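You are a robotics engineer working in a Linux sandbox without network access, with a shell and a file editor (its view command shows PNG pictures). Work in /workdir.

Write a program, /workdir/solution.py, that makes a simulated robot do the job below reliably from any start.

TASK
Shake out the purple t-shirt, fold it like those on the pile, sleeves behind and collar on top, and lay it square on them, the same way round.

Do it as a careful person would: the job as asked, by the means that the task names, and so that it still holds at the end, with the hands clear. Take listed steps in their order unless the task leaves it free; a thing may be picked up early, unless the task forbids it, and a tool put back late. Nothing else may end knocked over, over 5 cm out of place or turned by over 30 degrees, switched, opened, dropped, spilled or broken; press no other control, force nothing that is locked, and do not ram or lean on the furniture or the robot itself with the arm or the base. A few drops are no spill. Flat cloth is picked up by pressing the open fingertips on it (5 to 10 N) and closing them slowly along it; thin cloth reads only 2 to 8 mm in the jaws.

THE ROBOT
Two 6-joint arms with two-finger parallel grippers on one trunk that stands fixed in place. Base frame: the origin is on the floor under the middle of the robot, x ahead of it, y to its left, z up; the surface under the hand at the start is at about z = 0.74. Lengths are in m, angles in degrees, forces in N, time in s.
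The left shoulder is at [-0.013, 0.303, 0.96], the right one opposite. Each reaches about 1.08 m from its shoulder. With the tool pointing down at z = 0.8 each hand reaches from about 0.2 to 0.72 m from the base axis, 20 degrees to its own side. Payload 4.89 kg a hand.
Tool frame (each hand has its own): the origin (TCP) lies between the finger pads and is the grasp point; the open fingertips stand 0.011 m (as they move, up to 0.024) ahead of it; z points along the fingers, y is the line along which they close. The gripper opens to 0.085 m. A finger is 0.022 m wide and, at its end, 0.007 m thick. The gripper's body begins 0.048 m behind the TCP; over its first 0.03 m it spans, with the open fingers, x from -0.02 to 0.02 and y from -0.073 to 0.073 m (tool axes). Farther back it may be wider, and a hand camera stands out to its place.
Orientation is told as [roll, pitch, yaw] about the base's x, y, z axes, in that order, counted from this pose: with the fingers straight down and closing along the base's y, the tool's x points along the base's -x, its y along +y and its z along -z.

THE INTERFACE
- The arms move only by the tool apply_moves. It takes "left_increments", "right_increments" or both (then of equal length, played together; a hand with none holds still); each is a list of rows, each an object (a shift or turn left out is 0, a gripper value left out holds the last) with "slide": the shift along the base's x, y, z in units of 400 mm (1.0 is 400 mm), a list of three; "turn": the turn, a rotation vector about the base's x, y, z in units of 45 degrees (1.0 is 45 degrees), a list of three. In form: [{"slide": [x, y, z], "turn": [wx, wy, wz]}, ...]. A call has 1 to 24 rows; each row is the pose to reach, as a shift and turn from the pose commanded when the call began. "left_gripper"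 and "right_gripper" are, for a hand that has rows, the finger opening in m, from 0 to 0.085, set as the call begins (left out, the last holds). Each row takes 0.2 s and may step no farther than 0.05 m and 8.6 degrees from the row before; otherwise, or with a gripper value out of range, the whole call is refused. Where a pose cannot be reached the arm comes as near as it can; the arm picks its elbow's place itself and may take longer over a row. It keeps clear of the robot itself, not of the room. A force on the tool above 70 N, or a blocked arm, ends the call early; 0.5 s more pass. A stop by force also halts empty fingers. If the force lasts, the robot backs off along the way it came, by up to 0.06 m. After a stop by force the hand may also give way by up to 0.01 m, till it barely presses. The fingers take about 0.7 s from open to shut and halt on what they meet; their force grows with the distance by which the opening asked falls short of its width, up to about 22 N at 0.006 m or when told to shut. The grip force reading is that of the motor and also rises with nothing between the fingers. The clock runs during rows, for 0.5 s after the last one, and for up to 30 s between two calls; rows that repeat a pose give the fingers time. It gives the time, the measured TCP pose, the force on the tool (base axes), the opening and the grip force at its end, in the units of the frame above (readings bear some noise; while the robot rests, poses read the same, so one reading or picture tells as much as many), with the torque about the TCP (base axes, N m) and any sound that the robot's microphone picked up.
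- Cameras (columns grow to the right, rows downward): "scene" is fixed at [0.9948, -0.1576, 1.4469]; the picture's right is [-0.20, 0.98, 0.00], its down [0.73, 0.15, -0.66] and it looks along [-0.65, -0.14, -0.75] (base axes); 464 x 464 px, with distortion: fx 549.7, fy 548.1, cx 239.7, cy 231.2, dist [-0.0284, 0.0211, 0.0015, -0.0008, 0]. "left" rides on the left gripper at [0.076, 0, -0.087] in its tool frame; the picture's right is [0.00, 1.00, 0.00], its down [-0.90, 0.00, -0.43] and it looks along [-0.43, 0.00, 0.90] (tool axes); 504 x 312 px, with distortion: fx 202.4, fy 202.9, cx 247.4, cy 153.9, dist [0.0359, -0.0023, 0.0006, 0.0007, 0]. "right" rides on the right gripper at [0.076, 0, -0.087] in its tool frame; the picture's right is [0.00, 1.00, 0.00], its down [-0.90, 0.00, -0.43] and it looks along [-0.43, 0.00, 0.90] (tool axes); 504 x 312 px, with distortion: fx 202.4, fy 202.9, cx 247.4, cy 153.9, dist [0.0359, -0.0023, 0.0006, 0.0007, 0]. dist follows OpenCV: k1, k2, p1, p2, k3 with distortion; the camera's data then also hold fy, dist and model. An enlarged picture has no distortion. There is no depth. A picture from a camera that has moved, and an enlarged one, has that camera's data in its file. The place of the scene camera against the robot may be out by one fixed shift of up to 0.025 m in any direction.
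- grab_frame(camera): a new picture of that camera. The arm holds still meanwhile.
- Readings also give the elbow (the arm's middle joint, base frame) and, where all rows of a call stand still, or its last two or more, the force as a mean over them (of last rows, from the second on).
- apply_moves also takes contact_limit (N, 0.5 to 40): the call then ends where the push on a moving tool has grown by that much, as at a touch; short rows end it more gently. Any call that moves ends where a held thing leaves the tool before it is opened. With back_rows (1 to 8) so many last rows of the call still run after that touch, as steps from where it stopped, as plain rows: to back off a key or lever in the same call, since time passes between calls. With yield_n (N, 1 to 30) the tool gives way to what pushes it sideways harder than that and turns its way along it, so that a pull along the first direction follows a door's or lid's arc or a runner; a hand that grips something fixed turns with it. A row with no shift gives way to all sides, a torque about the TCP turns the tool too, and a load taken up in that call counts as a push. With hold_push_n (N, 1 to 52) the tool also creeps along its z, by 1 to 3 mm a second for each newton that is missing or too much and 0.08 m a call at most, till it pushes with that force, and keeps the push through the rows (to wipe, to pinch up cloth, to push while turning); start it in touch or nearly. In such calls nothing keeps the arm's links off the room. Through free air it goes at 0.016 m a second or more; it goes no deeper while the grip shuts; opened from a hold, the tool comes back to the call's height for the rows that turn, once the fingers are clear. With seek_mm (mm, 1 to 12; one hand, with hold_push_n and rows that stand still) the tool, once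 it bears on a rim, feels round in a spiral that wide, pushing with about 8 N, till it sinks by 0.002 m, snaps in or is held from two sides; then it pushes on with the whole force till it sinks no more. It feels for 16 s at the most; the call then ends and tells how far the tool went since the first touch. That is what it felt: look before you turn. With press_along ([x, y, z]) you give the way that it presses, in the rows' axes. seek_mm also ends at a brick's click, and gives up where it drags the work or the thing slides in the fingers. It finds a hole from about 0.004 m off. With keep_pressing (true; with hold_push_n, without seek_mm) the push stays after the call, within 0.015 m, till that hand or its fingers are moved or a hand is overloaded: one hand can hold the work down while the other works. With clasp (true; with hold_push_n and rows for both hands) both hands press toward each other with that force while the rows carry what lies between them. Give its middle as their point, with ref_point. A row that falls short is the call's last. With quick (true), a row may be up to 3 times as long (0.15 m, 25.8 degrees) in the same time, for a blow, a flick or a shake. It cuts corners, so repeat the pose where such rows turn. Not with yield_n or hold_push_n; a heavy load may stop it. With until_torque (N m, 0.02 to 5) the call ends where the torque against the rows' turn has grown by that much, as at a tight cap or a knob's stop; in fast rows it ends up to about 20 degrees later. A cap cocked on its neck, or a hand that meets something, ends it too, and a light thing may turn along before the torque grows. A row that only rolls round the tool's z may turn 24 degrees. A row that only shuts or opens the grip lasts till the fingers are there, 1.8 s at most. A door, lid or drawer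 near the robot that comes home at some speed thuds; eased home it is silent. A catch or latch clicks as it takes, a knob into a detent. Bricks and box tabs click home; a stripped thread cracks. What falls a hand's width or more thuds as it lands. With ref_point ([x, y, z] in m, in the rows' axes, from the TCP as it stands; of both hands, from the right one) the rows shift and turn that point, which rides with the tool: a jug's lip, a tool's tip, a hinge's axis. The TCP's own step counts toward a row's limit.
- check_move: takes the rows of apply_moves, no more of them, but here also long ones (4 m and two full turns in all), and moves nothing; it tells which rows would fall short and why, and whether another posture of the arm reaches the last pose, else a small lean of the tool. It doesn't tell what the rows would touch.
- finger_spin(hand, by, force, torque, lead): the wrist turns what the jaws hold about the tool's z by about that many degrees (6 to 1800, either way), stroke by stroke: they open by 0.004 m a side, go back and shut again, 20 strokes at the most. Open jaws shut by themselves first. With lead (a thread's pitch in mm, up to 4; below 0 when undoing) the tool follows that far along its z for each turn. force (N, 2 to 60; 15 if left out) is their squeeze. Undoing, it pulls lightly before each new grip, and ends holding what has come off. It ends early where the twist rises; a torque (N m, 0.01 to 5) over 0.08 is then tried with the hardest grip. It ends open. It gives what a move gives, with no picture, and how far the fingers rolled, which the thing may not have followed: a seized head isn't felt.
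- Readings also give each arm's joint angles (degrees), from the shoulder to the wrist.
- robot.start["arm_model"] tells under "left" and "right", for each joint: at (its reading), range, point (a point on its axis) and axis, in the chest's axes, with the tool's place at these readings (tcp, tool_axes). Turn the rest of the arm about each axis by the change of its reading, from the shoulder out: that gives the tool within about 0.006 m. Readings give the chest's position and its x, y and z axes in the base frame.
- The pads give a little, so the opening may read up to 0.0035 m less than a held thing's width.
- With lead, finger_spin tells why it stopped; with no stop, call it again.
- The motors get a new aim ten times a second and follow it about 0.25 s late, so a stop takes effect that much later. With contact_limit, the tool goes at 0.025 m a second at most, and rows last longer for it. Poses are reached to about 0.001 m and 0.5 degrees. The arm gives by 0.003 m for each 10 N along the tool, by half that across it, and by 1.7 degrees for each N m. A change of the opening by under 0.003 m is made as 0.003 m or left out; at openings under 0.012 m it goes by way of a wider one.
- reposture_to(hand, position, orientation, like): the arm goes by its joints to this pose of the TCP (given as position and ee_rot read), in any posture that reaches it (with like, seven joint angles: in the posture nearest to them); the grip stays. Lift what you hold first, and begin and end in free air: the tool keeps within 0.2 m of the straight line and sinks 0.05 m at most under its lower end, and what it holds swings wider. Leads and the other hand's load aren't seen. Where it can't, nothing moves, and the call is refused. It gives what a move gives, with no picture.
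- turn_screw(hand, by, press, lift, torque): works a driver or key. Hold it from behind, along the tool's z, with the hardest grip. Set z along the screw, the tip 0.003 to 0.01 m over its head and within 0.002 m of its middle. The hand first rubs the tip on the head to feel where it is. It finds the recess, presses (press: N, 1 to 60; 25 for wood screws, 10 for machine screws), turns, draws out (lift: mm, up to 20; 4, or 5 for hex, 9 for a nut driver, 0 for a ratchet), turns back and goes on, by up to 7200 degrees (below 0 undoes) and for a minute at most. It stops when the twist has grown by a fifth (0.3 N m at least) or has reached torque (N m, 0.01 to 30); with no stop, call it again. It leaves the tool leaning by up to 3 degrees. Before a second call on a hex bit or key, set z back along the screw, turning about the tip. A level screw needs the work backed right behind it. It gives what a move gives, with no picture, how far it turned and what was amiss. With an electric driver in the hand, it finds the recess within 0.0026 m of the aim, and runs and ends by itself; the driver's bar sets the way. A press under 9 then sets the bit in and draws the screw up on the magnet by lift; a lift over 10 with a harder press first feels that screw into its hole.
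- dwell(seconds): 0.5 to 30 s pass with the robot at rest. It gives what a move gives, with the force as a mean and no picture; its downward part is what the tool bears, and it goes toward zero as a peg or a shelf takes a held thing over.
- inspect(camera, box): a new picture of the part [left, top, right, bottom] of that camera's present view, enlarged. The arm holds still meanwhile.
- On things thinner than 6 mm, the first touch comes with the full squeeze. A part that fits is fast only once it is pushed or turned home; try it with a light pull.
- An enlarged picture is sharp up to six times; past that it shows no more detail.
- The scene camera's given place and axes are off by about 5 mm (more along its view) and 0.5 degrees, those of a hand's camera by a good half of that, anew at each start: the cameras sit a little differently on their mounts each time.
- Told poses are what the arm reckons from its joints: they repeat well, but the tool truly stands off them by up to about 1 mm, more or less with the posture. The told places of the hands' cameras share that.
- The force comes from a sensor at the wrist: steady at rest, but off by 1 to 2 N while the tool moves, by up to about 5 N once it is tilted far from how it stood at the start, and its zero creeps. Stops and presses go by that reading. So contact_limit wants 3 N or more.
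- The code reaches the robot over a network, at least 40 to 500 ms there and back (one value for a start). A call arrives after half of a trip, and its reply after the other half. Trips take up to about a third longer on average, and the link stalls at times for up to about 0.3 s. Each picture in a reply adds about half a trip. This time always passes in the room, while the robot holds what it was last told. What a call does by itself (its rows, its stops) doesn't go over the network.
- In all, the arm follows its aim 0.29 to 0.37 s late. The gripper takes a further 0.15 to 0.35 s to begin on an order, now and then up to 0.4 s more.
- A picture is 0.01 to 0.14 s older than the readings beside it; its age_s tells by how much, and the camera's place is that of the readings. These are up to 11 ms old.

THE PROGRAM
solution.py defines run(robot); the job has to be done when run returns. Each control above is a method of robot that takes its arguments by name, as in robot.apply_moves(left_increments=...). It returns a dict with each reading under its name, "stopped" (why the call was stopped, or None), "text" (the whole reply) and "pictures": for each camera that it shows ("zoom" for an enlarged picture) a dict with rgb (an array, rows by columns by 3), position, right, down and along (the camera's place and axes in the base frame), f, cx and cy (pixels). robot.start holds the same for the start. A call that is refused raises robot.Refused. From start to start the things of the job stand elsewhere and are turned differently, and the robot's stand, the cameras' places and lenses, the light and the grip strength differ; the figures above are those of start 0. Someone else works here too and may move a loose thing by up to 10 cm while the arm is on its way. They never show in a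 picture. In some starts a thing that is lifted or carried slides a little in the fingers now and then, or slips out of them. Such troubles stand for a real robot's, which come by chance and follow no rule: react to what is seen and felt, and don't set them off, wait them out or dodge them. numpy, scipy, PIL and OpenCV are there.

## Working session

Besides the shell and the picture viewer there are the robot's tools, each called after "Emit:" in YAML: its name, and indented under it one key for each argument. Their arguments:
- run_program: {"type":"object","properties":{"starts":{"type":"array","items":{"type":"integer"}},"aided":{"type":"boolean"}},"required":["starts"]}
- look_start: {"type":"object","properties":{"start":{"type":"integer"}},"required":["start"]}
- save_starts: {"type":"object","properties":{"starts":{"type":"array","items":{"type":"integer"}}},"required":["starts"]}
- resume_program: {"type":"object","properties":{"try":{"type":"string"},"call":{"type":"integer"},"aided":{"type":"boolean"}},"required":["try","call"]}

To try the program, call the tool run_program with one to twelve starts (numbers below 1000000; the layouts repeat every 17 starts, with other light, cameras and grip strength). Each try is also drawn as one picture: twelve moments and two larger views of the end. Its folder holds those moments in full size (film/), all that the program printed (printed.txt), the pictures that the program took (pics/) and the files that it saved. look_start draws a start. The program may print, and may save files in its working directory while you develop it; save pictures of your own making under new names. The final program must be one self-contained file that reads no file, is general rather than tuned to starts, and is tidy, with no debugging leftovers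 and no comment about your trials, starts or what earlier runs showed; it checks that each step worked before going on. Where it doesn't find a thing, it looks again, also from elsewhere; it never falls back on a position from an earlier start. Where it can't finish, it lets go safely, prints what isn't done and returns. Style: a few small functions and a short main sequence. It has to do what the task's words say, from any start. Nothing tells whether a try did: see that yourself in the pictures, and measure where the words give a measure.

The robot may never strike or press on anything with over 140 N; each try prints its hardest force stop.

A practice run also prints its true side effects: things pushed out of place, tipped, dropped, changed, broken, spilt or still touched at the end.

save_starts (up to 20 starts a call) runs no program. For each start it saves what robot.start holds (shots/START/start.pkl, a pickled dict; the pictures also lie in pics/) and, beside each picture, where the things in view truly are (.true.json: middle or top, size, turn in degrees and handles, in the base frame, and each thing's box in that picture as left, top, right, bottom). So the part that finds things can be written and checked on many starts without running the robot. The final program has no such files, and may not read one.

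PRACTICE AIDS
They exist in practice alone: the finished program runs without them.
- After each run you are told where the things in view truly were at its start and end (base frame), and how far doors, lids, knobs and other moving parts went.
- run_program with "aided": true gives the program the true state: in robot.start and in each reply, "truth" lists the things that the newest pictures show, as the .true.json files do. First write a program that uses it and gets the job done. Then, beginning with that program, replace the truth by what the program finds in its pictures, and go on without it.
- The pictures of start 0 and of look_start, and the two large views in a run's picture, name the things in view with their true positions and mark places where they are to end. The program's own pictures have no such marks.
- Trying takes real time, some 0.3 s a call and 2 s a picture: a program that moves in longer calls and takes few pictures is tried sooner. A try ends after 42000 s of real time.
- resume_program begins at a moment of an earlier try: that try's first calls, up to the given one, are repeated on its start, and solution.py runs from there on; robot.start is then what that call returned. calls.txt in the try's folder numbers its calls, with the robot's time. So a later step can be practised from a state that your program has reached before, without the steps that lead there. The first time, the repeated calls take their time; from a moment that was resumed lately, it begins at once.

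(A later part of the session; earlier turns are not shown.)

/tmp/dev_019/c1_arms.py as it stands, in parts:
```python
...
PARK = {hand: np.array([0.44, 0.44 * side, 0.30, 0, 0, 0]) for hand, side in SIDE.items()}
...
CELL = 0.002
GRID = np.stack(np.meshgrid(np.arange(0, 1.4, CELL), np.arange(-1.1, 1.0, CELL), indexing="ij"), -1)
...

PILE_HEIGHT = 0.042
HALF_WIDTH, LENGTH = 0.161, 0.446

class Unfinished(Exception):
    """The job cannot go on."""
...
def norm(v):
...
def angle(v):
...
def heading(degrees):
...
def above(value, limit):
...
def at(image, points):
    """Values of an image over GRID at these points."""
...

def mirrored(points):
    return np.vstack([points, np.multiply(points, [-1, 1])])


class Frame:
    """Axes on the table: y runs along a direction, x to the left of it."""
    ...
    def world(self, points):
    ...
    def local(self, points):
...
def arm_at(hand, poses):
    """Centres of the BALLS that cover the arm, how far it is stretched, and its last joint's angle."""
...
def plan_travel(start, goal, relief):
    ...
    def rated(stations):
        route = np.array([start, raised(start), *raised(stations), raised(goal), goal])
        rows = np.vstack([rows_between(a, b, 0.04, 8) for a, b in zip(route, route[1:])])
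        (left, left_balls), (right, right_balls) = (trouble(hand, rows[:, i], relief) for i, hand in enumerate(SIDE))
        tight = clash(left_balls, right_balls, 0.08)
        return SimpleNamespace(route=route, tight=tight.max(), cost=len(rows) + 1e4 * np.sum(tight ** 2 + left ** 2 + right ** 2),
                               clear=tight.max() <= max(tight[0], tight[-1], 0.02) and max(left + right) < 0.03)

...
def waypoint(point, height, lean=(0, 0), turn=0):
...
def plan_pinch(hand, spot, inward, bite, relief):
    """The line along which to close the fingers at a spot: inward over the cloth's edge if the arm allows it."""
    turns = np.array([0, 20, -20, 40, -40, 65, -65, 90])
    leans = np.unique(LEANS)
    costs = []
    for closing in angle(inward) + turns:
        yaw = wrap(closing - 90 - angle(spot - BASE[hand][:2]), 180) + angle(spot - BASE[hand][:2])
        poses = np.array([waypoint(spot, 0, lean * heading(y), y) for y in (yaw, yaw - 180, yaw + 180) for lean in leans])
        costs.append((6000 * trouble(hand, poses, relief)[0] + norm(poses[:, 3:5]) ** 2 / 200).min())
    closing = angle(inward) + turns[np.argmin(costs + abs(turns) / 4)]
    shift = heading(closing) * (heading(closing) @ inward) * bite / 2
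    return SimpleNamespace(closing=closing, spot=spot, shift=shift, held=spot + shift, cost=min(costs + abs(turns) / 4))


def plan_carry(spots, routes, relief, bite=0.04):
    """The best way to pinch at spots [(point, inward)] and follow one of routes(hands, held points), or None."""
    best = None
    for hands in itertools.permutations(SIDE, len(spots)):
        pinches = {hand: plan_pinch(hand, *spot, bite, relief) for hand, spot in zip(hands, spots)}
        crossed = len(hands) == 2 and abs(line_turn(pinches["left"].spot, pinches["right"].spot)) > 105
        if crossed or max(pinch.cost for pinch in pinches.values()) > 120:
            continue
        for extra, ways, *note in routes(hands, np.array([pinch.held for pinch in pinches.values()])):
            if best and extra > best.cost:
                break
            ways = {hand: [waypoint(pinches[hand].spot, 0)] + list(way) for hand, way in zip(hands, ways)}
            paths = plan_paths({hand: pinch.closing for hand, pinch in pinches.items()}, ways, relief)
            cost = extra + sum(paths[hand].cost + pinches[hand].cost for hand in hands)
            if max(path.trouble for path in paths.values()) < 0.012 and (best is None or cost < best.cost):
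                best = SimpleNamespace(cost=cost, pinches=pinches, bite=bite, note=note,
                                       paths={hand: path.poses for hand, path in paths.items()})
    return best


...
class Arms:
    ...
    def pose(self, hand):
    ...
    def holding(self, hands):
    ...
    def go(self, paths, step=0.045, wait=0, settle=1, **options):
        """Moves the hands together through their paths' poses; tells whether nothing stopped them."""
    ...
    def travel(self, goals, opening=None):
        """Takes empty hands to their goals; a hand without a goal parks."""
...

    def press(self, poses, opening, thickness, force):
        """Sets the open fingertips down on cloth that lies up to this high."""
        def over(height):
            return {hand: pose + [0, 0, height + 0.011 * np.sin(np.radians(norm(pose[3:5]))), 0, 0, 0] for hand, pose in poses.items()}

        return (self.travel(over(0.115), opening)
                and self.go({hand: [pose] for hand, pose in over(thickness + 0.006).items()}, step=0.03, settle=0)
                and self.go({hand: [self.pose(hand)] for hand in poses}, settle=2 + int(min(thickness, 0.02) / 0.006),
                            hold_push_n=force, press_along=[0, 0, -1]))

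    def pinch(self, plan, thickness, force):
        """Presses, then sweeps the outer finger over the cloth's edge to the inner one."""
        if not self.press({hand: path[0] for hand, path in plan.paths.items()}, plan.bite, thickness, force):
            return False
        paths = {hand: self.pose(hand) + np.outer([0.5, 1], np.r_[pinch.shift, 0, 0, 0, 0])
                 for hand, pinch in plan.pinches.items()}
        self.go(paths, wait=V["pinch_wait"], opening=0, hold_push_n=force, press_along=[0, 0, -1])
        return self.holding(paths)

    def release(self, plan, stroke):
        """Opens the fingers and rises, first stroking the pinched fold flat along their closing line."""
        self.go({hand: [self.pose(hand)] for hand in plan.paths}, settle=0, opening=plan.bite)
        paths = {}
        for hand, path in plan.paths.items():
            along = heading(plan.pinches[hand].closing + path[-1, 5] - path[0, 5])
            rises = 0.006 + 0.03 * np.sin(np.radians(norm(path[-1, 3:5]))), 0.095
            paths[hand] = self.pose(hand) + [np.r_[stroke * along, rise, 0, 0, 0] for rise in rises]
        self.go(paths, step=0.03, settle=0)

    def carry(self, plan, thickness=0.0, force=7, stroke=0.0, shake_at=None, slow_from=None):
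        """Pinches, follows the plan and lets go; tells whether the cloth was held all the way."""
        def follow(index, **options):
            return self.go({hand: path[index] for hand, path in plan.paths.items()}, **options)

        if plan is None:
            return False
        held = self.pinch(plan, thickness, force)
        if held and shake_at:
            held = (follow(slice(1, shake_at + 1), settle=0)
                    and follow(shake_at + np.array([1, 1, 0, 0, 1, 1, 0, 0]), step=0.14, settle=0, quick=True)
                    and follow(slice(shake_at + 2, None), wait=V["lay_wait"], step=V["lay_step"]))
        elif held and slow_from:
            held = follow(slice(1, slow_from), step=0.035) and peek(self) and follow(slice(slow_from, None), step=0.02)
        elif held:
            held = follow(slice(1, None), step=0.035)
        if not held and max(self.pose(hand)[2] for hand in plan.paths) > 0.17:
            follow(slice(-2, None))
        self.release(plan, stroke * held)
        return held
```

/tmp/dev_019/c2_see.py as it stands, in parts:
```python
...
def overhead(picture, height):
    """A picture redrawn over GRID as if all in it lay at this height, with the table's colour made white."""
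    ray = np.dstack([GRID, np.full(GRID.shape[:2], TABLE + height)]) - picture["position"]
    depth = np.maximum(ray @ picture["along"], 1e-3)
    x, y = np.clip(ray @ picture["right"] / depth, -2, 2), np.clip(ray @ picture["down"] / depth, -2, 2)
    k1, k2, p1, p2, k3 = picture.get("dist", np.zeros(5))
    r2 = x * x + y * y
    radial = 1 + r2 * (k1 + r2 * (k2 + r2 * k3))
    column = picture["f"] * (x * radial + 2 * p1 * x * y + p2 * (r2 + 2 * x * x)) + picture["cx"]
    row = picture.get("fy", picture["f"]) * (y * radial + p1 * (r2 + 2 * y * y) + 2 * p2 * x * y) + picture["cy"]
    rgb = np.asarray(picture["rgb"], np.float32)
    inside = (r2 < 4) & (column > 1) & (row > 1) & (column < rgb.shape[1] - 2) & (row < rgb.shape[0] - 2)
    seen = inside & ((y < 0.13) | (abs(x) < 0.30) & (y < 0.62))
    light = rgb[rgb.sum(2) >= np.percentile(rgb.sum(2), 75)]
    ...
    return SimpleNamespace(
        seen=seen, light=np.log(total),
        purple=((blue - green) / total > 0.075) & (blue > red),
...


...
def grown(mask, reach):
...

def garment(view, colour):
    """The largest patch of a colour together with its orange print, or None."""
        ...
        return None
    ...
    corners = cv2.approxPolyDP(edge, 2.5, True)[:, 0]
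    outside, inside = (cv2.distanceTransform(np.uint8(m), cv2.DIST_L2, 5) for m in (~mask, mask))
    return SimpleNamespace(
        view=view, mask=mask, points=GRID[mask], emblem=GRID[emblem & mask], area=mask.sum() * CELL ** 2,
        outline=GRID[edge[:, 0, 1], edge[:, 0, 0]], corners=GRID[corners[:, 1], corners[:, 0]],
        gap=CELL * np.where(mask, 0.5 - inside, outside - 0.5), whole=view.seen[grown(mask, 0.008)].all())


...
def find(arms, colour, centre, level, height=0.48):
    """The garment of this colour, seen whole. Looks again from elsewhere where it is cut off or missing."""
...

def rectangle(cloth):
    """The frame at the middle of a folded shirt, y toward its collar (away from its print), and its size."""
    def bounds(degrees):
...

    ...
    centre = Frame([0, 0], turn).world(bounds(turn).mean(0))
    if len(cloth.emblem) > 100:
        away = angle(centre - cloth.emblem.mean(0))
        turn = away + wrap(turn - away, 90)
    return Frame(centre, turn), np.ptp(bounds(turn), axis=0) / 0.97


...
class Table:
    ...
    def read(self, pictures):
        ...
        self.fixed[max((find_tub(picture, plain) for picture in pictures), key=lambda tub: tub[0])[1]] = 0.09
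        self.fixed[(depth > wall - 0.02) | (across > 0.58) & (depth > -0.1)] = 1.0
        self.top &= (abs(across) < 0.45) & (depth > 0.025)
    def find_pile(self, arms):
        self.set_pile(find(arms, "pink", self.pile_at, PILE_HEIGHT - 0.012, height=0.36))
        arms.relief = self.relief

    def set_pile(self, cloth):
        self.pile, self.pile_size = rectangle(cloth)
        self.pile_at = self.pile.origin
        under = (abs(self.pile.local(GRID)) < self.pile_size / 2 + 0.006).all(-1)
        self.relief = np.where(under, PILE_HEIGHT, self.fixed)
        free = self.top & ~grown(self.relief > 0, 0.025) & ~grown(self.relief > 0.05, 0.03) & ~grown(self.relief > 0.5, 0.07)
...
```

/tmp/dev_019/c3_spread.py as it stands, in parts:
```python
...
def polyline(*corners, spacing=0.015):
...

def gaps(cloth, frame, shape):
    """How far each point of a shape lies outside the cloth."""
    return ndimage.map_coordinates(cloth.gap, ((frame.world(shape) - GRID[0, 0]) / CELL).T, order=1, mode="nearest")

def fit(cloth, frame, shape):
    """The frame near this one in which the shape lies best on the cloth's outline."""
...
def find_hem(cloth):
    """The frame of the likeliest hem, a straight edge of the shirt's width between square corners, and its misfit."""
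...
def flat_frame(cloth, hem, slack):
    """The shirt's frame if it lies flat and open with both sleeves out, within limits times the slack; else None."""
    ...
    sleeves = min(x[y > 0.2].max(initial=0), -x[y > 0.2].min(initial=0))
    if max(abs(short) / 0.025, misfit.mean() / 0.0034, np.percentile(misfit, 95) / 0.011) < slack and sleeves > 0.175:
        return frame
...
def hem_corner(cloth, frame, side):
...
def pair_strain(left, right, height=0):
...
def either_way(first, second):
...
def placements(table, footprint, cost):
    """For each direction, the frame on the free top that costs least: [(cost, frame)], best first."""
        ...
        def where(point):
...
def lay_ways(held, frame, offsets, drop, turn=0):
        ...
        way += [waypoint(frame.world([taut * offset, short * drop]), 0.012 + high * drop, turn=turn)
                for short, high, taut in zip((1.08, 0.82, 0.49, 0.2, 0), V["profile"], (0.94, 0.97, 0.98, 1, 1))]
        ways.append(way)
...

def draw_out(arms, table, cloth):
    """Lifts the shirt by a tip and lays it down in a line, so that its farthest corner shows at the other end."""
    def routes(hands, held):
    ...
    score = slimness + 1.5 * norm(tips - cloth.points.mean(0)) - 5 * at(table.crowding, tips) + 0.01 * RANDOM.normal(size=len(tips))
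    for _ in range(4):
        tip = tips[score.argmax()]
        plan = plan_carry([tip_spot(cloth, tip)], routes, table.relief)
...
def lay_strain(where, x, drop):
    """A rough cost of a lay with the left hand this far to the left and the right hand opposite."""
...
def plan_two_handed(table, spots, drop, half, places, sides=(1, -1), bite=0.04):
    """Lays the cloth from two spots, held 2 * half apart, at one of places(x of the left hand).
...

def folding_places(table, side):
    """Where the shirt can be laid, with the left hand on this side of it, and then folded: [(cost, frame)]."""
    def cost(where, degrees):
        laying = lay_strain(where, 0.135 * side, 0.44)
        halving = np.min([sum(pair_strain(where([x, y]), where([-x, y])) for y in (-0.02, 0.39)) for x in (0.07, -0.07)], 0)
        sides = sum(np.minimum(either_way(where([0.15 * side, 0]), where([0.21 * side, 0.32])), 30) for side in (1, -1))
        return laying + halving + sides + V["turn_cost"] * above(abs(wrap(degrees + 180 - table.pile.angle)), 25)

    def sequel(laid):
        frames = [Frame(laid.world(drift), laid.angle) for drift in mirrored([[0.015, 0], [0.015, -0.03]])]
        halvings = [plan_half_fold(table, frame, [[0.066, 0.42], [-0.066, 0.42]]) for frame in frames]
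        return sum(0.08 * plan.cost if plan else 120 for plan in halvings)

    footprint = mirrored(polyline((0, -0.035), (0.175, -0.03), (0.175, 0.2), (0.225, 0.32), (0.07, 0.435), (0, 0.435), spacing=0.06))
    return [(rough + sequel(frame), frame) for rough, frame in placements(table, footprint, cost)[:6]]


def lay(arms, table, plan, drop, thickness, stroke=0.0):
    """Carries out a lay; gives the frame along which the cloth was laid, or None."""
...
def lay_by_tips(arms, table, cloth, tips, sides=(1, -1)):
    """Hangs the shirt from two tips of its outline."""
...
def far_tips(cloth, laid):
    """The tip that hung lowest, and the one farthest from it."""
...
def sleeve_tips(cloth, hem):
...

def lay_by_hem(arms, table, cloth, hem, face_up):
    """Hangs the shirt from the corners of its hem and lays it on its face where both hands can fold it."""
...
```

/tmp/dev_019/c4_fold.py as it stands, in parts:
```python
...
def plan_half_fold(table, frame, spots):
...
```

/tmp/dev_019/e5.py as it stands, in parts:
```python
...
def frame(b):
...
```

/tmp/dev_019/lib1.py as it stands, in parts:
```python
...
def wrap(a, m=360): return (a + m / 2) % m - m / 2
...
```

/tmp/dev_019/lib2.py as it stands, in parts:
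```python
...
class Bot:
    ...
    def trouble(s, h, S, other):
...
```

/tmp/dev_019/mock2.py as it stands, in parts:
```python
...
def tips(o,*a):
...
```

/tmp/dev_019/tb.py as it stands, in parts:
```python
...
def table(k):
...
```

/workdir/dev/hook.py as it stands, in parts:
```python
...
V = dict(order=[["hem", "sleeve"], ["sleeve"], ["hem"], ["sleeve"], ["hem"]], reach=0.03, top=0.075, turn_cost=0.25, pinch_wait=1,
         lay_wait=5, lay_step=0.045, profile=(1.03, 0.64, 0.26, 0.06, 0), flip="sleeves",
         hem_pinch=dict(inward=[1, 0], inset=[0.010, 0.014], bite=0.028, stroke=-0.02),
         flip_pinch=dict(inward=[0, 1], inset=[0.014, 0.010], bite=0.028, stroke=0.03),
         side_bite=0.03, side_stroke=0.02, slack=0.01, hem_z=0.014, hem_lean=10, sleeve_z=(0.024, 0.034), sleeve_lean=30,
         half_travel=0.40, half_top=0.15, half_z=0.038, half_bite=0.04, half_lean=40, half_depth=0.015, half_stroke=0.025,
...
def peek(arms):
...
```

View /workdir/v/a.png

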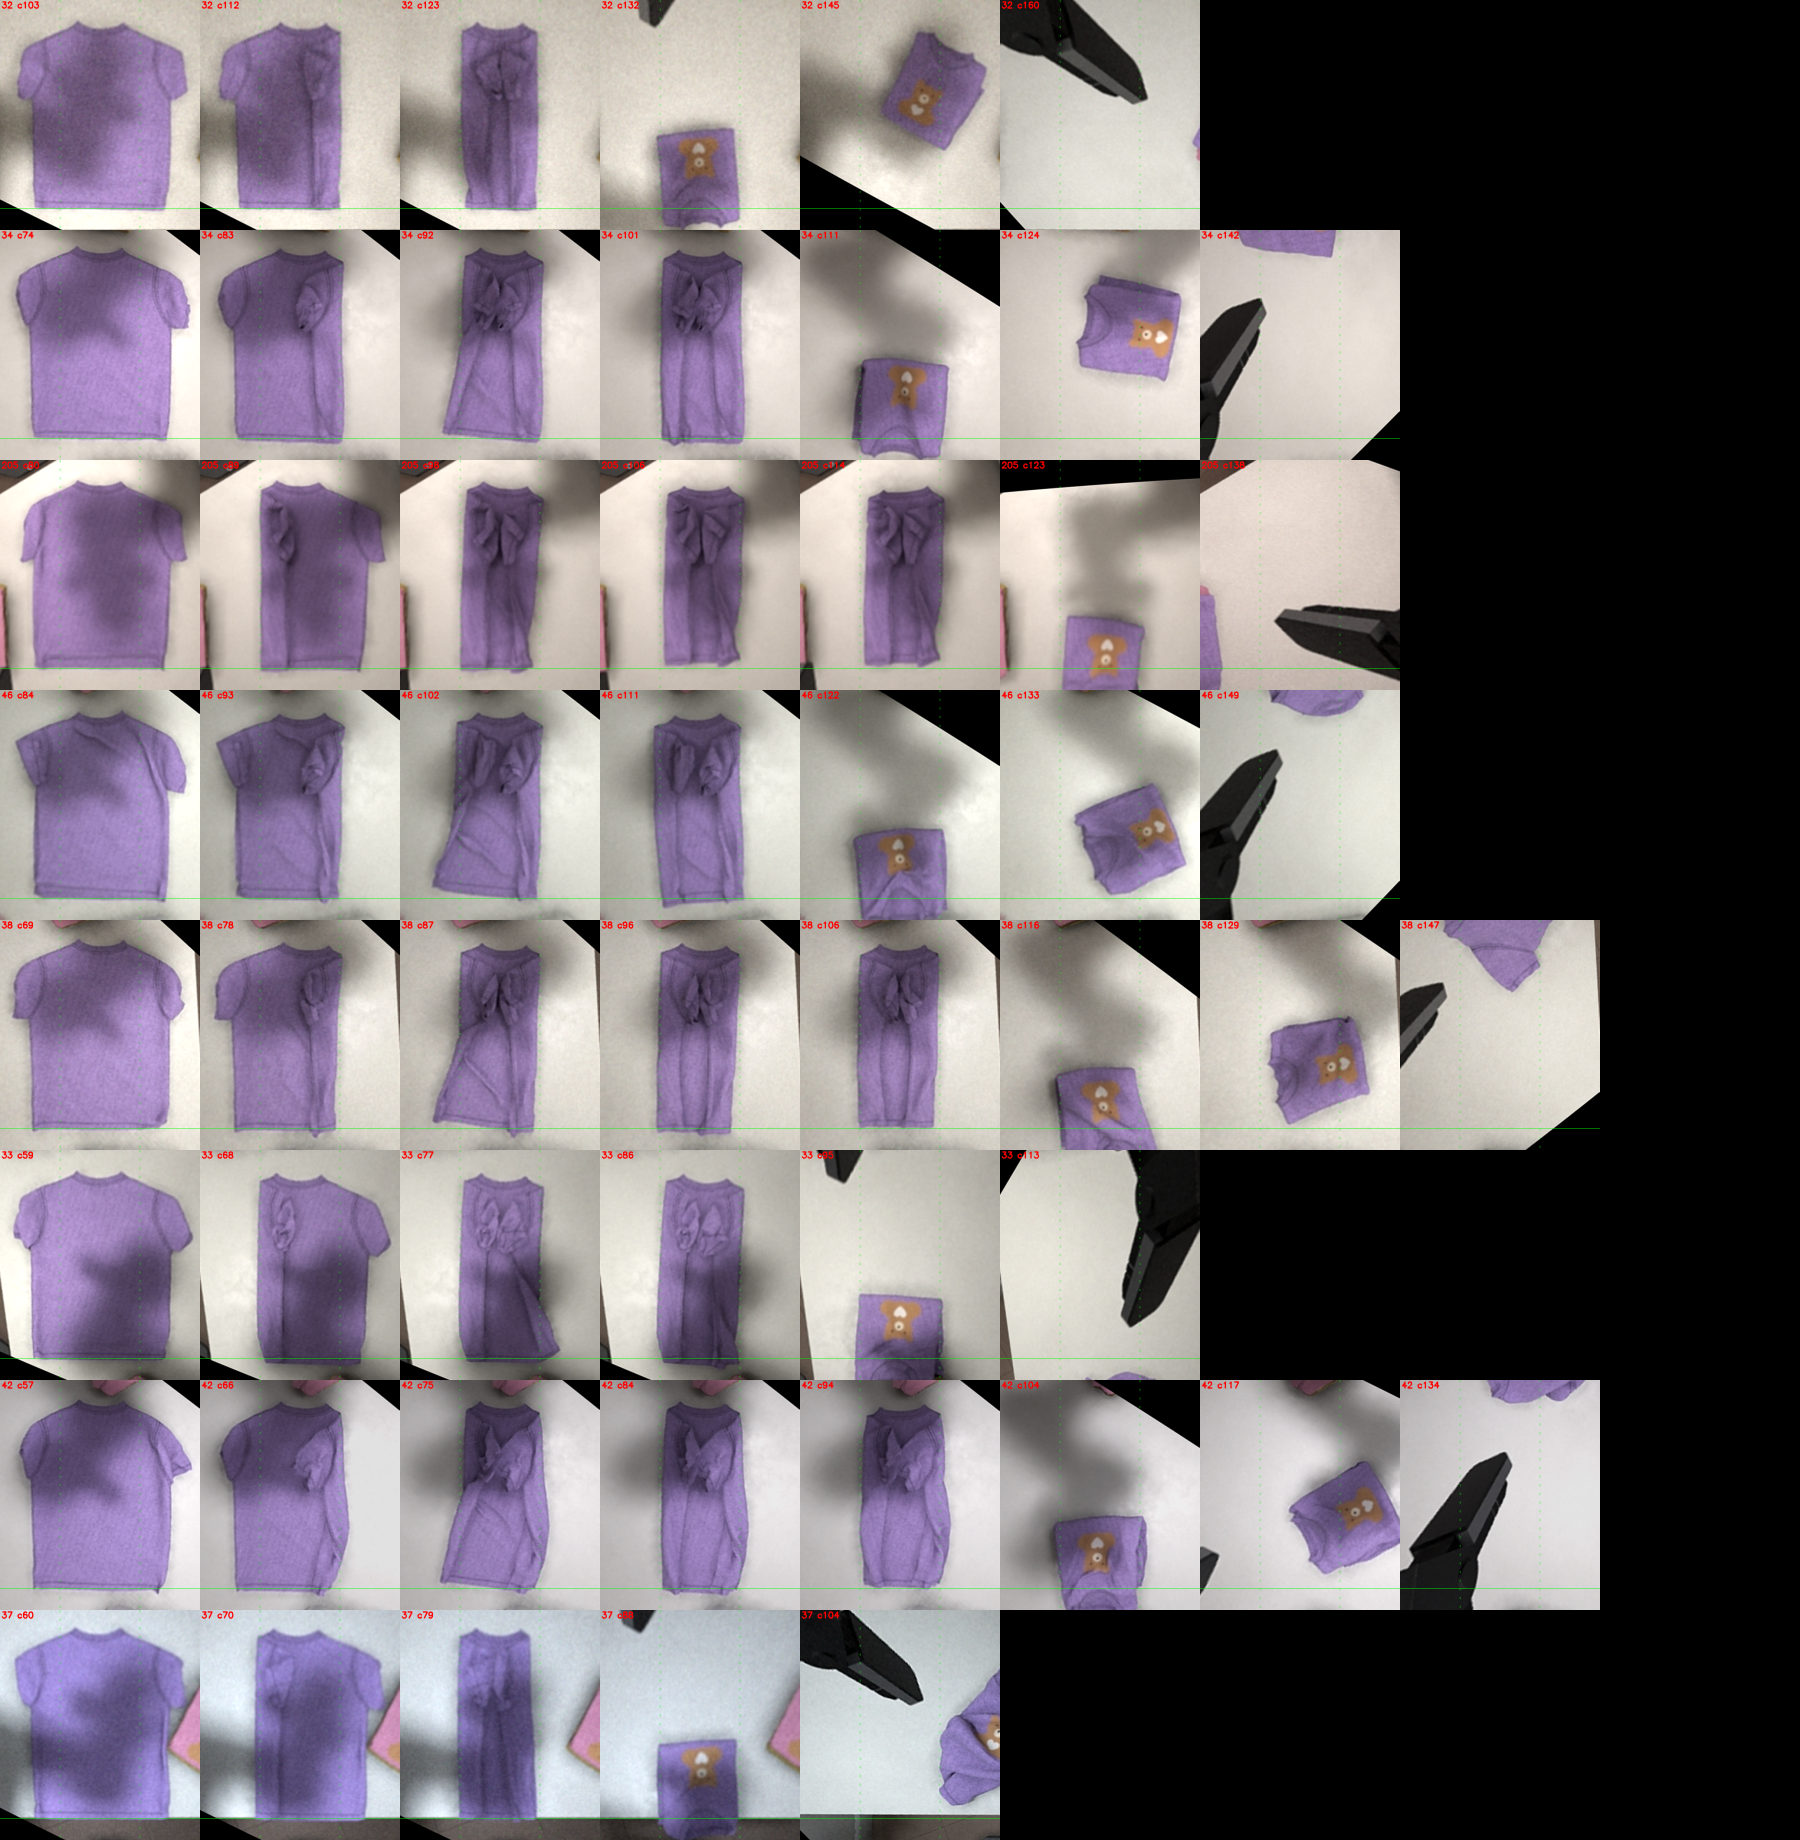

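View /workdir/runs/022_start34/film.png

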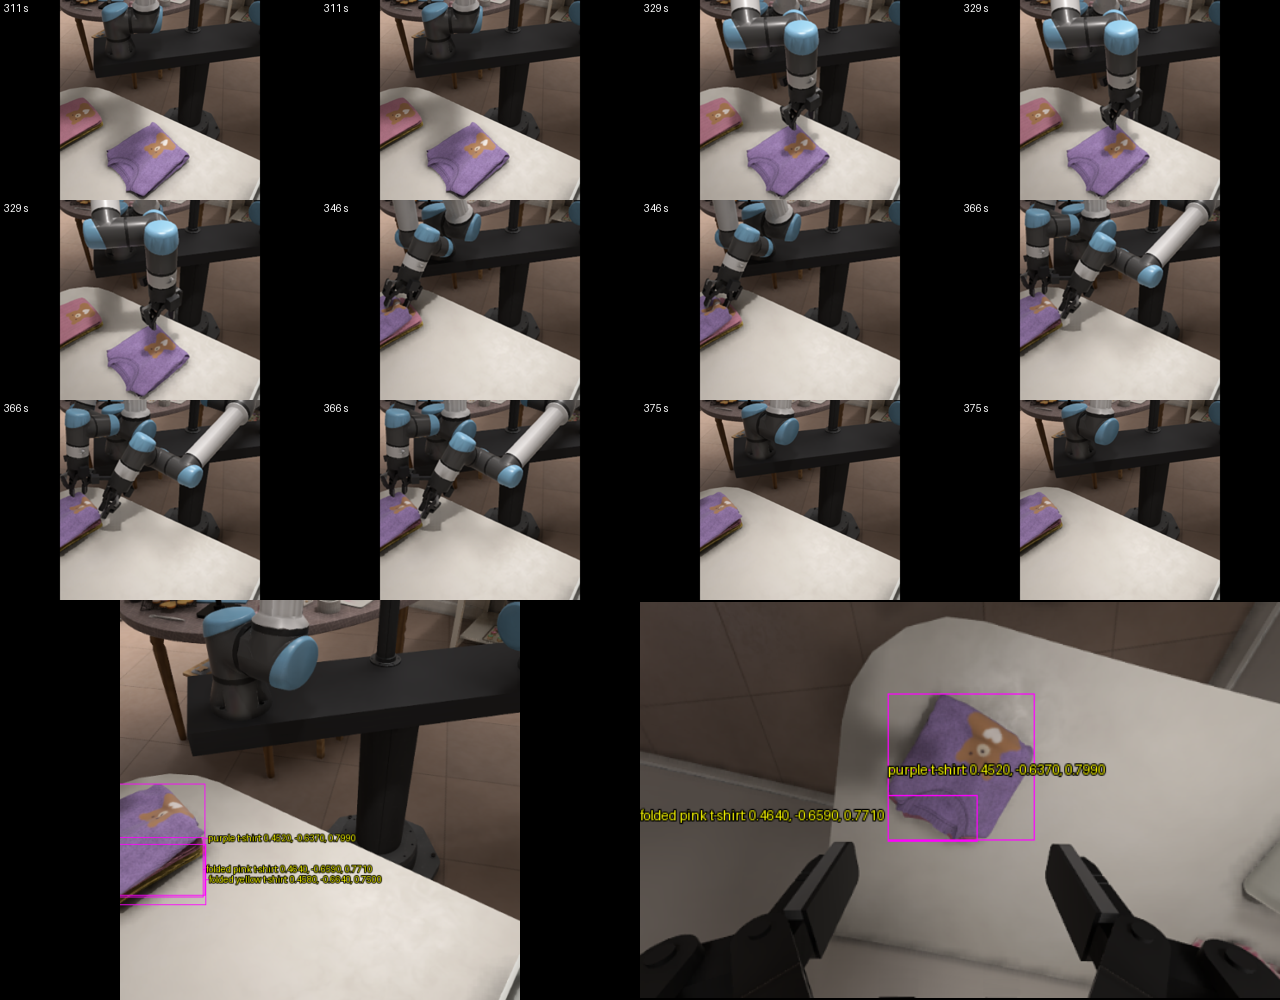

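```bash
cd /workdir; for s in 32 33 37 205 34 42 46 38; do echo == $s; sed "s/{'centre.*//" runs/019_start$s/log.txt | grep -E "fold_in_half|strip|rect" | cut -c1-260 | head -4; done; cat dev/surv.py; cat dev/t_flat.py
```

```text
== 32
  13.5   rect [0.616, -0.225] -24.0 [0.179, 0.211] extent [[-0.093, -0.108], [0.092, 0.113]]
 309.4 fold_in_half call 123
 309.4   strip [0.445, 0.115] 0.9 [[-0.077, 0.081], [-0.081, 0.084], [-0.084, 0.088], [-0.084, 0.085], [-0.085, 0.085]]
 338.3   rect [0.516, 0.123] 184.0 [0.171, 0.21] extent [[-0.087, -0.107], [0.087, 0.113]]
== 33
  13.2   rect [0.457, -0.52] -15.0 [0.177, 0.21] extent [[-0.091, -0.107], [0.091, 0.113]]
 205.9 fold_in_half call 86
 205.9   strip [0.528, -0.373] 34.3 [[-0.098, 0.083], [-0.091, 0.093], [-0.091, 0.094], [-0.091, 0.092], [-0.092, 0.091]]
 229.8   rect [0.574, -0.348] -145.0 [0.194, 0.206] extent [[-0.099, -0.105], [0.102, 0.109]]
== 37
  13.0   rect [0.703, -0.168] -28.0 [0.175, 0.204] extent [[-0.094, -0.107], [0.09, 0.111]]
 191.1 fold_in_half call 79
 191.1   strip [0.489, 0.111] 1.4 [[-0.087, 0.087], [-0.085, 0.087], [-0.084, 0.087], [-0.08, 0.082], [-0.082, 0.08]]
 216.6   rect [0.558, 0.113] 183.0 [0.175, 0.215] extent [[-0.093, -0.109], [0.092, 0.117]]
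== 205
  15.8   rect [0.684, -0.236] -31.0 [0.181, 0.213] extent [[-0.094, -0.109], [0.094, 0.114]]
 258.3 fold_in_half call 98
 258.3   strip [0.905, -0.036] 145.3 [[-0.087, 0.076], [-0.08, 0.081], [-0.086, 0.085], [-0.087, 0.087], [-0.09, 0.087]]
 285.6   strip [0.897, -0.016] 146.6 [[-0.09, 0.08], [-0.082, 0.084], [-0.088, 0.085], [-0.087, 0.088], [-0.088, 0.087]]
== 34
  13.3   rect [0.451, -0.653] -63.0 [0.181, 0.214] extent [[-0.094, -0.109], [0.093, 0.114]]
 249.6 fold_in_half call 101
 249.6   strip [0.896, -0.283] -142.1 [[-0.093, 0.095], [-0.095, 0.096], [-0.091, 0.095], [-0.09, 0.093], [-0.093, 0.089]]
 278.6   rect [0.834, -0.338] 30.0 [0.2, 0.213] extent [[-0.103, -0.109], [0.103, 0.117]]
== 42
  13.1   rect [0.407, -0.58] -23.0 [0.177, 0.21] extent [[-0.091, -0.108], [0.092, 0.112]]
 206.9 fold_in_half call 84
 206.9   strip [0.884, -0.268] -141.1 [[-0.084, 0.092], [-0.1, 0.094], [-0.1, 0.094], [-0.091, 0.091], [-0.089, 0.089]]
 238.0   strip [0.869, -0.274] -140.8 [[-0.086, 0.092], [-0.101, 0.1], [-0.099, 0.095], [-0.092, 0.094], [-0.088, 0.087]]
== 46
  13.4   rect [0.472, -0.58] -22.0 [0.178, 0.211] extent [[-0.091, -0.108], [0.092, 0.113]]
 283.5 fold_in_half call 111
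 283.5   strip [0.899, -0.17] -132.8 [[-0.095, 0.093], [-0.097, 0.098], [-0.096, 0.103], [-0.096, 0.099], [-0.1, 0.097]]
 314.4   rect [0.855, -0.215] 49.0 [0.2, 0.207] extent [[-0.104, -0.107], [0.104, 0.109]]
== 38
  12.6   rect [0.437, -0.669] -33.0 [0.177, 0.21] extent [[-0.09, -0.108], [0.092, 0.113]]
 229.6 fold_in_half call 96
 229.6   strip [0.86, -0.28] -140.4 [[-0.086, 0.085], [-0.085, 0.087], [-0.09, 0.088], [-0.09, 0.091], [-0.091, 0.091]]
 254.5   strip [0.844, -0.287] -139.3 [[-0.086, 0.085], [-0.086, 0.087], [-0.091, 0.09], [-0.089, 0.091], [-0.09, 0.09]]
import glob,re,geo
def survey(k):
    """the folder of the newest run of layout k, and its first look and three survey pictures"""
    d=[d for d in sorted(glob.glob('/workdir/runs/0[12]*_start*')) if int(d.split('start')[1])%17==k and d.split('/')[-1][:3] not in('010','013','014','015') and len(glob.glob(d+'/pics/*.png'))>8][-1]
    P=[geo.load(f) for f in sorted(f for f in glob.glob(d+'/pics/*.png') if '000_' not in f)[:8]]
    if d.split('/')[-1][:3] in('011','012'): return d,[P[0],P[3],P[1],P[4]]
    c=int(re.search(r'see purple 1 call (\d+)',open(d+'/log.txt').read())[1]); n=[k+1 for k,l in enumerate(open(d+'/calls.txt')) if 'grab_frame' in l].index(c)
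    return d,P[n:n+4]
"""misfits of the flat check on the pictures of a run: t_flat.py RUN"""
import sys,glob,re; sys.path.insert(0,'/workdir/dev')
V={}
exec(''.join(open('/workdir/dev/'+f).read() for f in ('c1_arms.py','c2_see.py','c3_spread.py')))
import geo; from tile import tile
ims=[]
for d in sorted(glob.glob(f'/workdir/runs/{sys.argv[1]}_start*')):
    log=open(d+'/log.txt').read().split('\n')
    frames=[k+1 for k,l in enumerate(open(d+'/calls.txt')) if 'grab_frame' in l]; fs=sorted(f for f in glob.glob(d+'/pics/*.png') if '000_' not in f)
    for l in log:
        m=re.search(r'see purple (\d+) call (\d+)',l)
        if not m or not glob.glob(f'{d}/v{int(m[1]):02d}_hem.png'): continue
        p=geo.load(fs[frames.index(int(m[2]))]); v=overhead(p,.006); c=garment(v,v.purple&v.seen)
        hem,mf=find_hem(c)
        if hem is None: continue
        x,y=hem.local(c.outline).T; short=LENGTH-y[abs(x)<.08].max(); body=np.vstack([mirrored(FLANK[:-3]),HEM,SHOULDERS-[0,short]]); f=fit(c,hem,body); ms=abs(gaps(c,f,body))
        g=np.stack(np.meshgrid(np.arange(.26,-.26,-.0015),np.arange(.49,-.05,-.0015)),-1); uv=np.nan_to_num(geo.project(p,np.dstack([f.world(g),np.full(g.shape[:2],.746)]))).astype(np.float32)
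        im=cv2.remap(p['rgb'],uv[...,0],uv[...,1],cv2.INTER_CUBIC)[...,::-1].copy(); im=np.clip(im*(225/max(60,np.percentile(im,90))),0,255).astype(np.uint8)
        ok=flat_frame(c,hem,1)
        for q in body: cv2.circle(im,(int((.26-q[0])/.0015),int((.49-q[1])/.0015)),1,(0,255,0) if ok else (0,0,255),-1)
        cv2.putText(im,f"{d.split('start')[1]}/{m[1]} h{mf*1e3:.1f} b{ms.mean()*1e3:.1f}/{np.percentile(ms,95)*1e3:.0f} s{short*1e3:.0f}",(2,18),0,.6,(0,0,200),2); ims.append(im)
tile(ims,cols=7,w=280,h=290)
```

```bash
cd /workdir/dev; cat > /tmp/t_park.py <<'E'
import sys; sys.path.insert(0,'/workdir/dev')
from tb import *
for k in range(17):
    try: t=table(k)
    except Exception as e: print(k,e); continue
    b=m.arm_at('left',m.PARK['left'])[0][0]
    print(k,t.frame.origin.round(2),round(t.frame.angle),'pile',t.frame.local(t.pile.origin).round(2),round(m.wrap(t.pile.angle)),'park',m.trouble('left',m.PARK['left'][None],t.relief)[0].round(3),m.trouble('right',m.PARK['right'][None],t.relief)[0].round(3),'wrist u,d',t.frame.local(b[10,:2]).round(2),'tip',t.frame.local(m.PARK['left'][:2]).round(2))
E
python3 /tmp/t_park.py
```

```text
0 [ 0.52 -0.26] -45 pile [-0.32  0.24] -63 park [0.] [0.] wrist u,d [ 0.39 -0.71] tip [ 0.44 -0.55]
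1 [0.45 0.17] -1 pile [-0.4   0.25] -31 park [0.] [0.] wrist u,d [ 0.35 -0.16] tip [ 0.27 -0.01]
2 [ 0.53 -0.18] -46 pile [-0.38  0.23] -44 park [0.] [0.] wrist u,d [ 0.32 -0.67] tip [ 0.36 -0.5 ]
3 [0.49 0.22] -1 pile [-0.38  0.22] -30 park [0.] [0.] wrist u,d [ 0.31 -0.2 ] tip [ 0.22 -0.06]
4 [ 0.54 -0.24] -46 pile [-0.37  0.24] -33 park [0.] [0.] wrist u,d [ 0.35 -0.72] tip [ 0.4  -0.56]
5 [0.4  0.16] 1 pile [-0.41  0.18] 19 park [0.] [0.] wrist u,d [ 0.36 -0.1 ] tip [0.28 0.04]
6 [ 0.54 -0.1 ] -46 pile [-0.41  0.2 ] -31 park [0.] [0.] wrist u,d [ 0.25 -0.62] tip [ 0.3  -0.46]
7 [0.45 0.25] -1 pile [-0.38  0.22] 15 park [0.] [0.] wrist u,d [ 0.27 -0.16] tip [ 0.19 -0.01]
8 [ 0.53 -0.18] -46 pile [-0.37  0.21] -23 park [0.] [0.] wrist u,d [ 0.32 -0.67] tip [ 0.36 -0.51]
9 [ 0.53 -0.18] -46 pile [-0.35  0.25] -31 park [0.] [0.] wrist u,d [ 0.32 -0.67] tip [ 0.36 -0.51]
10 [0.49 0.21] -1 pile [-0.38  0.26] 15 park [0.] [0.] wrist u,d [ 0.31 -0.2 ] tip [ 0.23 -0.06]
11 [ 0.58 -0.13] -46 pile [-0.4   0.22] -57 park [0.] [0.] wrist u,d [ 0.26 -0.66] tip [ 0.3 -0.5]
12 [ 0.58 -0.13] -46 pile [-0.39  0.25] -23 park [0.] [0.] wrist u,d [ 0.26 -0.66] tip [ 0.3 -0.5]
13 [ 0.54 -0.17] -46 pile [-0.36  0.24] -25 park [0.] [0.] wrist u,d [ 0.3  -0.67] tip [ 0.35 -0.51]
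14 [ 0.54 -0.16] -46 pile [-0.37  0.19] -44 park [0.] [0.] wrist u,d [ 0.3  -0.66] tip [ 0.35 -0.5 ]
15 [0.4  0.15] 0 pile [-0.37  0.22] -25 park [0.] [0.] wrist u,d [ 0.37 -0.11] tip [0.29 0.04]
16 [ 0.57 -0.07] -45 pile [-0.39  0.25] -15 park [0.] [0.] wrist u,d [ 0.23 -0.61] tip [ 0.27 -0.45]
```

```bash
cd /workdir/dev; python3 - <<'E'
import re
def sub(f,a,b,n=1):
    s=open(f).read(); assert s.count(a)>=1,(f,a); open(f,'w').write(s.replace(a,b) if n==0 else s.replace(a,b,n))
# --- arms
sub('c1_arms.py','''def mirrored(points):''','''def level(relief, point):
    """The height of what cloth at this point lies on: the table or the pile."""
    return np.clip(at(relief, point[:2] + 0.015 * heading(np.arange(0, 360, 45))).max(), 0, PILE_HEIGHT)


def mirrored(points):''')
sub('c1_arms.py','''        return SimpleNamespace(route=route, tight=tight.max(), cost=len(rows) + 1e4 * np.sum(tight ** 2 + left ** 2 + right ** 2),
''','''        cost = len(rows) + 1e4 * np.sum(tight ** 2 + left ** 2 + right ** 2) + np.sum(above(norm(stations[..., 3:5]), 45) ** 2)
        return SimpleNamespace(route=route, tight=tight.max(), cost=cost,
''')
sub('c1_arms.py','''        poses = np.array([waypoint(spot, 0, lean * heading(y), y) for y in (yaw, yaw - 180, yaw + 180) for lean in leans])''',
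'''        poses = np.array([waypoint(spot, level(relief, spot), lean * heading(y), y)
                          for y in (yaw, yaw - 180, yaw + 180) for lean in leans])''')
sub('c1_arms.py','''            ways = {hand: [waypoint(pinches[hand].spot, 0)] + list(way) for hand, way in zip(hands, ways)}''',
'''            ways = {hand: [waypoint(pinch.spot, level(relief, pinch.spot)), *way] for (hand, pinch), way in zip(pinches.items(), ways)}''')
s=open('c1_arms.py').read()
i=s.index('    def press(self'); j=s.index('    def release(self')
s=s[:i]+'''    def press(self, poses, opening, thickness, force):
        """Sets the open fingertips down on cloth that lies up to this high; tells whether they bear on it."""
        def over(height):
            return {hand: pose + [0, 0, height + 0.011 * np.sin(np.radians(norm(pose[3:5]))), 0, 0, 0] for hand, pose in poses.items()}

        if not self.travel(over(0.115), opening):
            return False
        unloaded = {hand: self.reading[hand + "_ft_force"][2] for hand in poses}
        self.go({hand: [pose] for hand, pose in over(thickness + 0.006).items()}, step=0.03, settle=0)
        for _ in range(4):
            self.go({hand: [self.pose(hand)] for hand in poses}, settle=2 + int(thickness / 0.006),
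                    hold_push_n=force, press_along=[0, 0, -1])
            if all(self.reading[hand + "_ft_force"][2] - unloaded[hand] > 0.45 * force for hand in poses):
                return True
        return False

    def pinch(self, plan, thickness, force):
        """Presses, then sweeps the outer finger over the cloth's edge to the inner one."""
        if not self.press({hand: path[0] for hand, path in plan.paths.items()}, plan.bite, thickness, force):
            return False
        paths = {hand: self.pose(hand) + np.outer([0.5, 1], np.r_[pinch.shift, 0, 0, 0, 0])
                 for hand, pinch in plan.pinches.items()}
        self.go(paths, wait=1, opening=0, hold_push_n=force, press_along=[0, 0, -1])
        return self.holding(paths)

'''+s[j:]
s=s.replace('wait=V["lay_wait"], step=V["lay_step"]','wait=5').replace('''held = follow(slice(1, slow_from), step=0.035) and peek(self) and follow(slice(slow_from, None), step=0.02)''','''held = follow(slice(1, slow_from), step=0.035) and peek(self) and follow(slice(slow_from, None), step=0.02, wait=2)''')
open('c1_arms.py','w').write(s)
# --- seeing
sub('c2_see.py','seen=seen, light=','picture=picture, seen=seen, light=')
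sub('c2_see.py','(across > 0.58) & (depth > -0.1)] = 1.0','(across > np.where(depth > -0.1, 0.58, 0.5))] = 1.0')
sub('c2_see.py','''def rectangle(cloth):
    """The frame at the middle of a folded shirt, y toward its collar (away from its print), and its size."""''','''def shows_print(cloth):
    return len(cloth.emblem) * CELL ** 2 > 0.002


def rectangle(cloth, collar=0):
    """The frame at the middle of a folded shirt and its size. y points away from the print, else near the collar's angle."""''')
sub('c2_see.py','''    if len(cloth.emblem) > 100:
        away = angle(centre - cloth.emblem.mean(0))
        turn = away + wrap(turn - away, 90)
    return Frame(centre, turn), np.ptp(bounds(turn), axis=0) / 0.97''','''    if shows_print(cloth):
        collar = angle(centre - cloth.emblem.mean(0))
    turn = collar + wrap(turn - collar, 90)
    return Frame(centre, turn), np.ptp(bounds(turn), axis=0) / 0.97''')
sub('c2_see.py','''        self.set_pile(find(arms, "pink", self.pile_at, PILE_HEIGHT - 0.012, height=0.36))
        arms.relief = self.relief

    def set_pile(self, cloth):
        self.pile, self.pile_size = rectangle(cloth)
        self.pile_at = self.pile.origin
        under = (abs(self.pile.local(GRID)) < self.pile_size / 2 + 0.006).all(-1)
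        self.relief = np.where(under, PILE_HEIGHT, self.fixed)''','''        self.set_pile(arms, rectangle(find(arms, "pink", self.pile_at, PILE_HEIGHT - 0.012, height=0.36))[0])

    def track_pile(self, arms, cloth):
        """Follows the pile by what shows of it beside the purple shirt."""
        view = overhead(cloth.view.picture, PILE_HEIGHT - 0.012)
        purple = garment(view, view.purple & view.seen).mask
        pink = grown(~grown(~view.pink, 0.003), 0.003) & (norm(GRID - self.pile_at) < 0.26)
        cover = ndimage.binary_fill_holes(grown(purple, 0.004) | pink | view.orange & grown(pink, 0.03) | ~view.seen)
        hints = SimpleNamespace(gap=np.where(grown(purple, 0.004) | ~view.seen, 0, signed_gap(cover)))
        self.set_pile(arms, fit(hints, self.pile, PILE_RIM))

    def set_pile(self, arms, frame):
        self.pile, self.pile_at = frame, frame.origin
        under = (abs(frame.local(GRID)) < PILE_SIZE / 2).all(-1)
        self.relief = arms.relief = np.where(under, PILE_HEIGHT, self.fixed)''')
sub('c2_see.py','''    outside, inside = (cv2.distanceTransform(np.uint8(m), cv2.DIST_L2, 5) for m in (~mask, mask))
''','')
sub('c2_see.py','gap=CELL * np.where(mask, 0.5 - inside, outside - 0.5),','gap=signed_gap(mask),')
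sub('c2_see.py','''def garment(view''','''def signed_gap(mask):
    outside, inside = (cv2.distanceTransform(np.uint8(m), cv2.DIST_L2, 5) for m in (~mask, mask))
    return CELL * np.where(mask, 0.5 - inside, outside - 0.5)


def garment(view''')
sub('c1_arms.py','PILE_HEIGHT = 0.042\n','PILE_HEIGHT, PILE_SIZE = 0.042, np.array([0.189, 0.229])\n')
# --- spreading
sub('c3_spread.py','''

def gaps(cloth''','''PILE_RIM = mirrored(np.vstack([polyline((0, -0.106), (0.08, -0.106)), polyline((0.089, -0.095), (0.089, 0.09))]))


def gaps(cloth''')
sub('c3_spread.py','''PILE_RIM''','''PILE_RIM''')
sub('c3_spread.py','max(abs(short) / 0.025, misfit.mean() / 0.0034, np.percentile(misfit, 95) / 0.011) < slack','max(abs(short) / 0.028, misfit.mean() / 0.0044, np.percentile(misfit, 95) / 0.0135) < slack')
sub('c3_spread.py','V["profile"]','(1.03, 0.64, 0.26, 0.06, 0)')
sub('c3_spread.py','''def draw_out(arms, table, cloth):
    """Lifts the shirt by a tip and lays it down in a line, so that its farthest corner shows at the other end."""''','''def draw_out(arms, table, cloth, laid):
    """Lifts the shirt by a tip, at best the one that hung lowest when it was last laid, and lays it down in a line."""''')
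sub('c3_spread.py','''    for _ in range(4):
        tip = tips[score.argmax()]''','''    if laid:
        score += 5 * laid.local(tips)[:, 1]
    for _ in range(4):
        tip = tips[score.argmax()]''')
s=open('c3_spread.py').read()
i=s.index('def folding_places'); j=s.index('def lay(arms')
s=s[:i]+'''def folding_places(table, side):
    """Where the shirt can be laid, with the left hand on this side of it, and then folded: [(cost, frame)]."""
    def cost(where, degrees):
        laying = lay_strain(where, 0.135 * side, 0.44)
        halving = np.min([sum(pair_strain(where([x, y]), where([-x, y])) for y in (0, 0.35)) for x in (0.07, -0.07)], 0)
        sides = sum(np.minimum(either_way(where([0.15 * side, 0]), where([0.21 * side, 0.32])), 30) for side in (1, -1))
        return laying + halving + sides + 0.25 * above(abs(wrap(degrees + 180 - table.pile.angle)), 25)

    def sequel(laid):
        frames = [Frame(laid.world(drift), laid.angle) for drift in mirrored([[0.015, 0], [0.015, -0.03]])]
        halvings = [plan_half_fold(table, frame, [[0.066, 0.012], [-0.066, 0.012]], LENGTH) for frame in frames]
        return sum(0.08 * plan.cost if plan else 120 for plan in halvings)

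    footprint = mirrored(polyline((0, -0.02), (0.175, -0.02), (0.175, 0.2), (0.225, 0.32), (0.07, 0.44), (0, 0.44), spacing=0.06))
    return [(rough + sequel(frame), frame) for rough, frame in placements(table, footprint, cost)[:6]]


'''+s[j:]
i=s.index('def lay_by_hem')
s=s[:i]+'''def lay_by_hem(arms, table, cloth, hem, face_up, bite=0.028):
    """Hangs the shirt from the corners of its hem and lays it on its face where both hands can fold it."""
    inward, inset, stroke = ([0, 1], [0.014, 0.010], 0.03) if face_up else ([1, 0], [0.010, 0.014], -0.02)
    spots = [(hem.world(hem_corner(cloth, hem, side) + np.multiply(inset, [-side, 1])),
              hem.world(np.multiply(inward, [-side, 1])) - hem.origin) for side in (1, -1)]
    half = HALF_WIDTH - 0.002 - inset[0] - inward[0] * bite / 2
    plan = plan_two_handed(table, spots, 0.44, half, lambda x: table.folding_places[np.sign(x)], [-1 if face_up else 1], bite)
    return lay(arms, table, plan, 0.42, thickness=0.004, stroke=stroke)


def shake_out(arms, table):
    """Lays the shirt down again and again till it lies flat on its face; gives what is seen then, and its frame."""
    laid, steps = None, []
    for _ in range(18):
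        cloth = find(arms, "purple", table.shirt_at, 0.006)
        table.shirt_at = cloth.points.mean(0)
        hem, misfit = find_hem(cloth)
        spread, face_up = misfit < 0.009, shows_print(cloth)
        if spread and not face_up and "hem" in steps and steps[-1] == "hem":
            flat = flat_frame(cloth, hem, min(0.7 + 0.15 * steps.count("hem"), 1.4) + 0.15)
            if flat:
                return cloth, flat
        tangled = steps[-1:] == ["tips"] and cloth.area < 0.055 or steps[-2:] == ["tips"] * 2
        if spread and steps[-3:] == ["hem"] * 3:
            step, laid = "sleeves", lay_by_tips(arms, table, cloth, sleeve_tips(cloth, hem), [1])
        elif spread:
            step, laid = "hem", lay_by_hem(arms, table, cloth, hem, face_up)
        elif laid and not tangled:
            step, laid = "tips", lay_by_tips(arms, table, cloth, far_tips(cloth, laid))
        else:
            step, laid = "draw", draw_out(arms, table, cloth, laid)
        steps.append(step)
    raise Unfinished("the shirt could not be spread flat")
'''
open('c3_spread.py','w').write(s)
E
python3 vs.py 019 8 230 0 30 32 33 34 37 38 41 42 44 46 74 205
```

```text
(no output)
```

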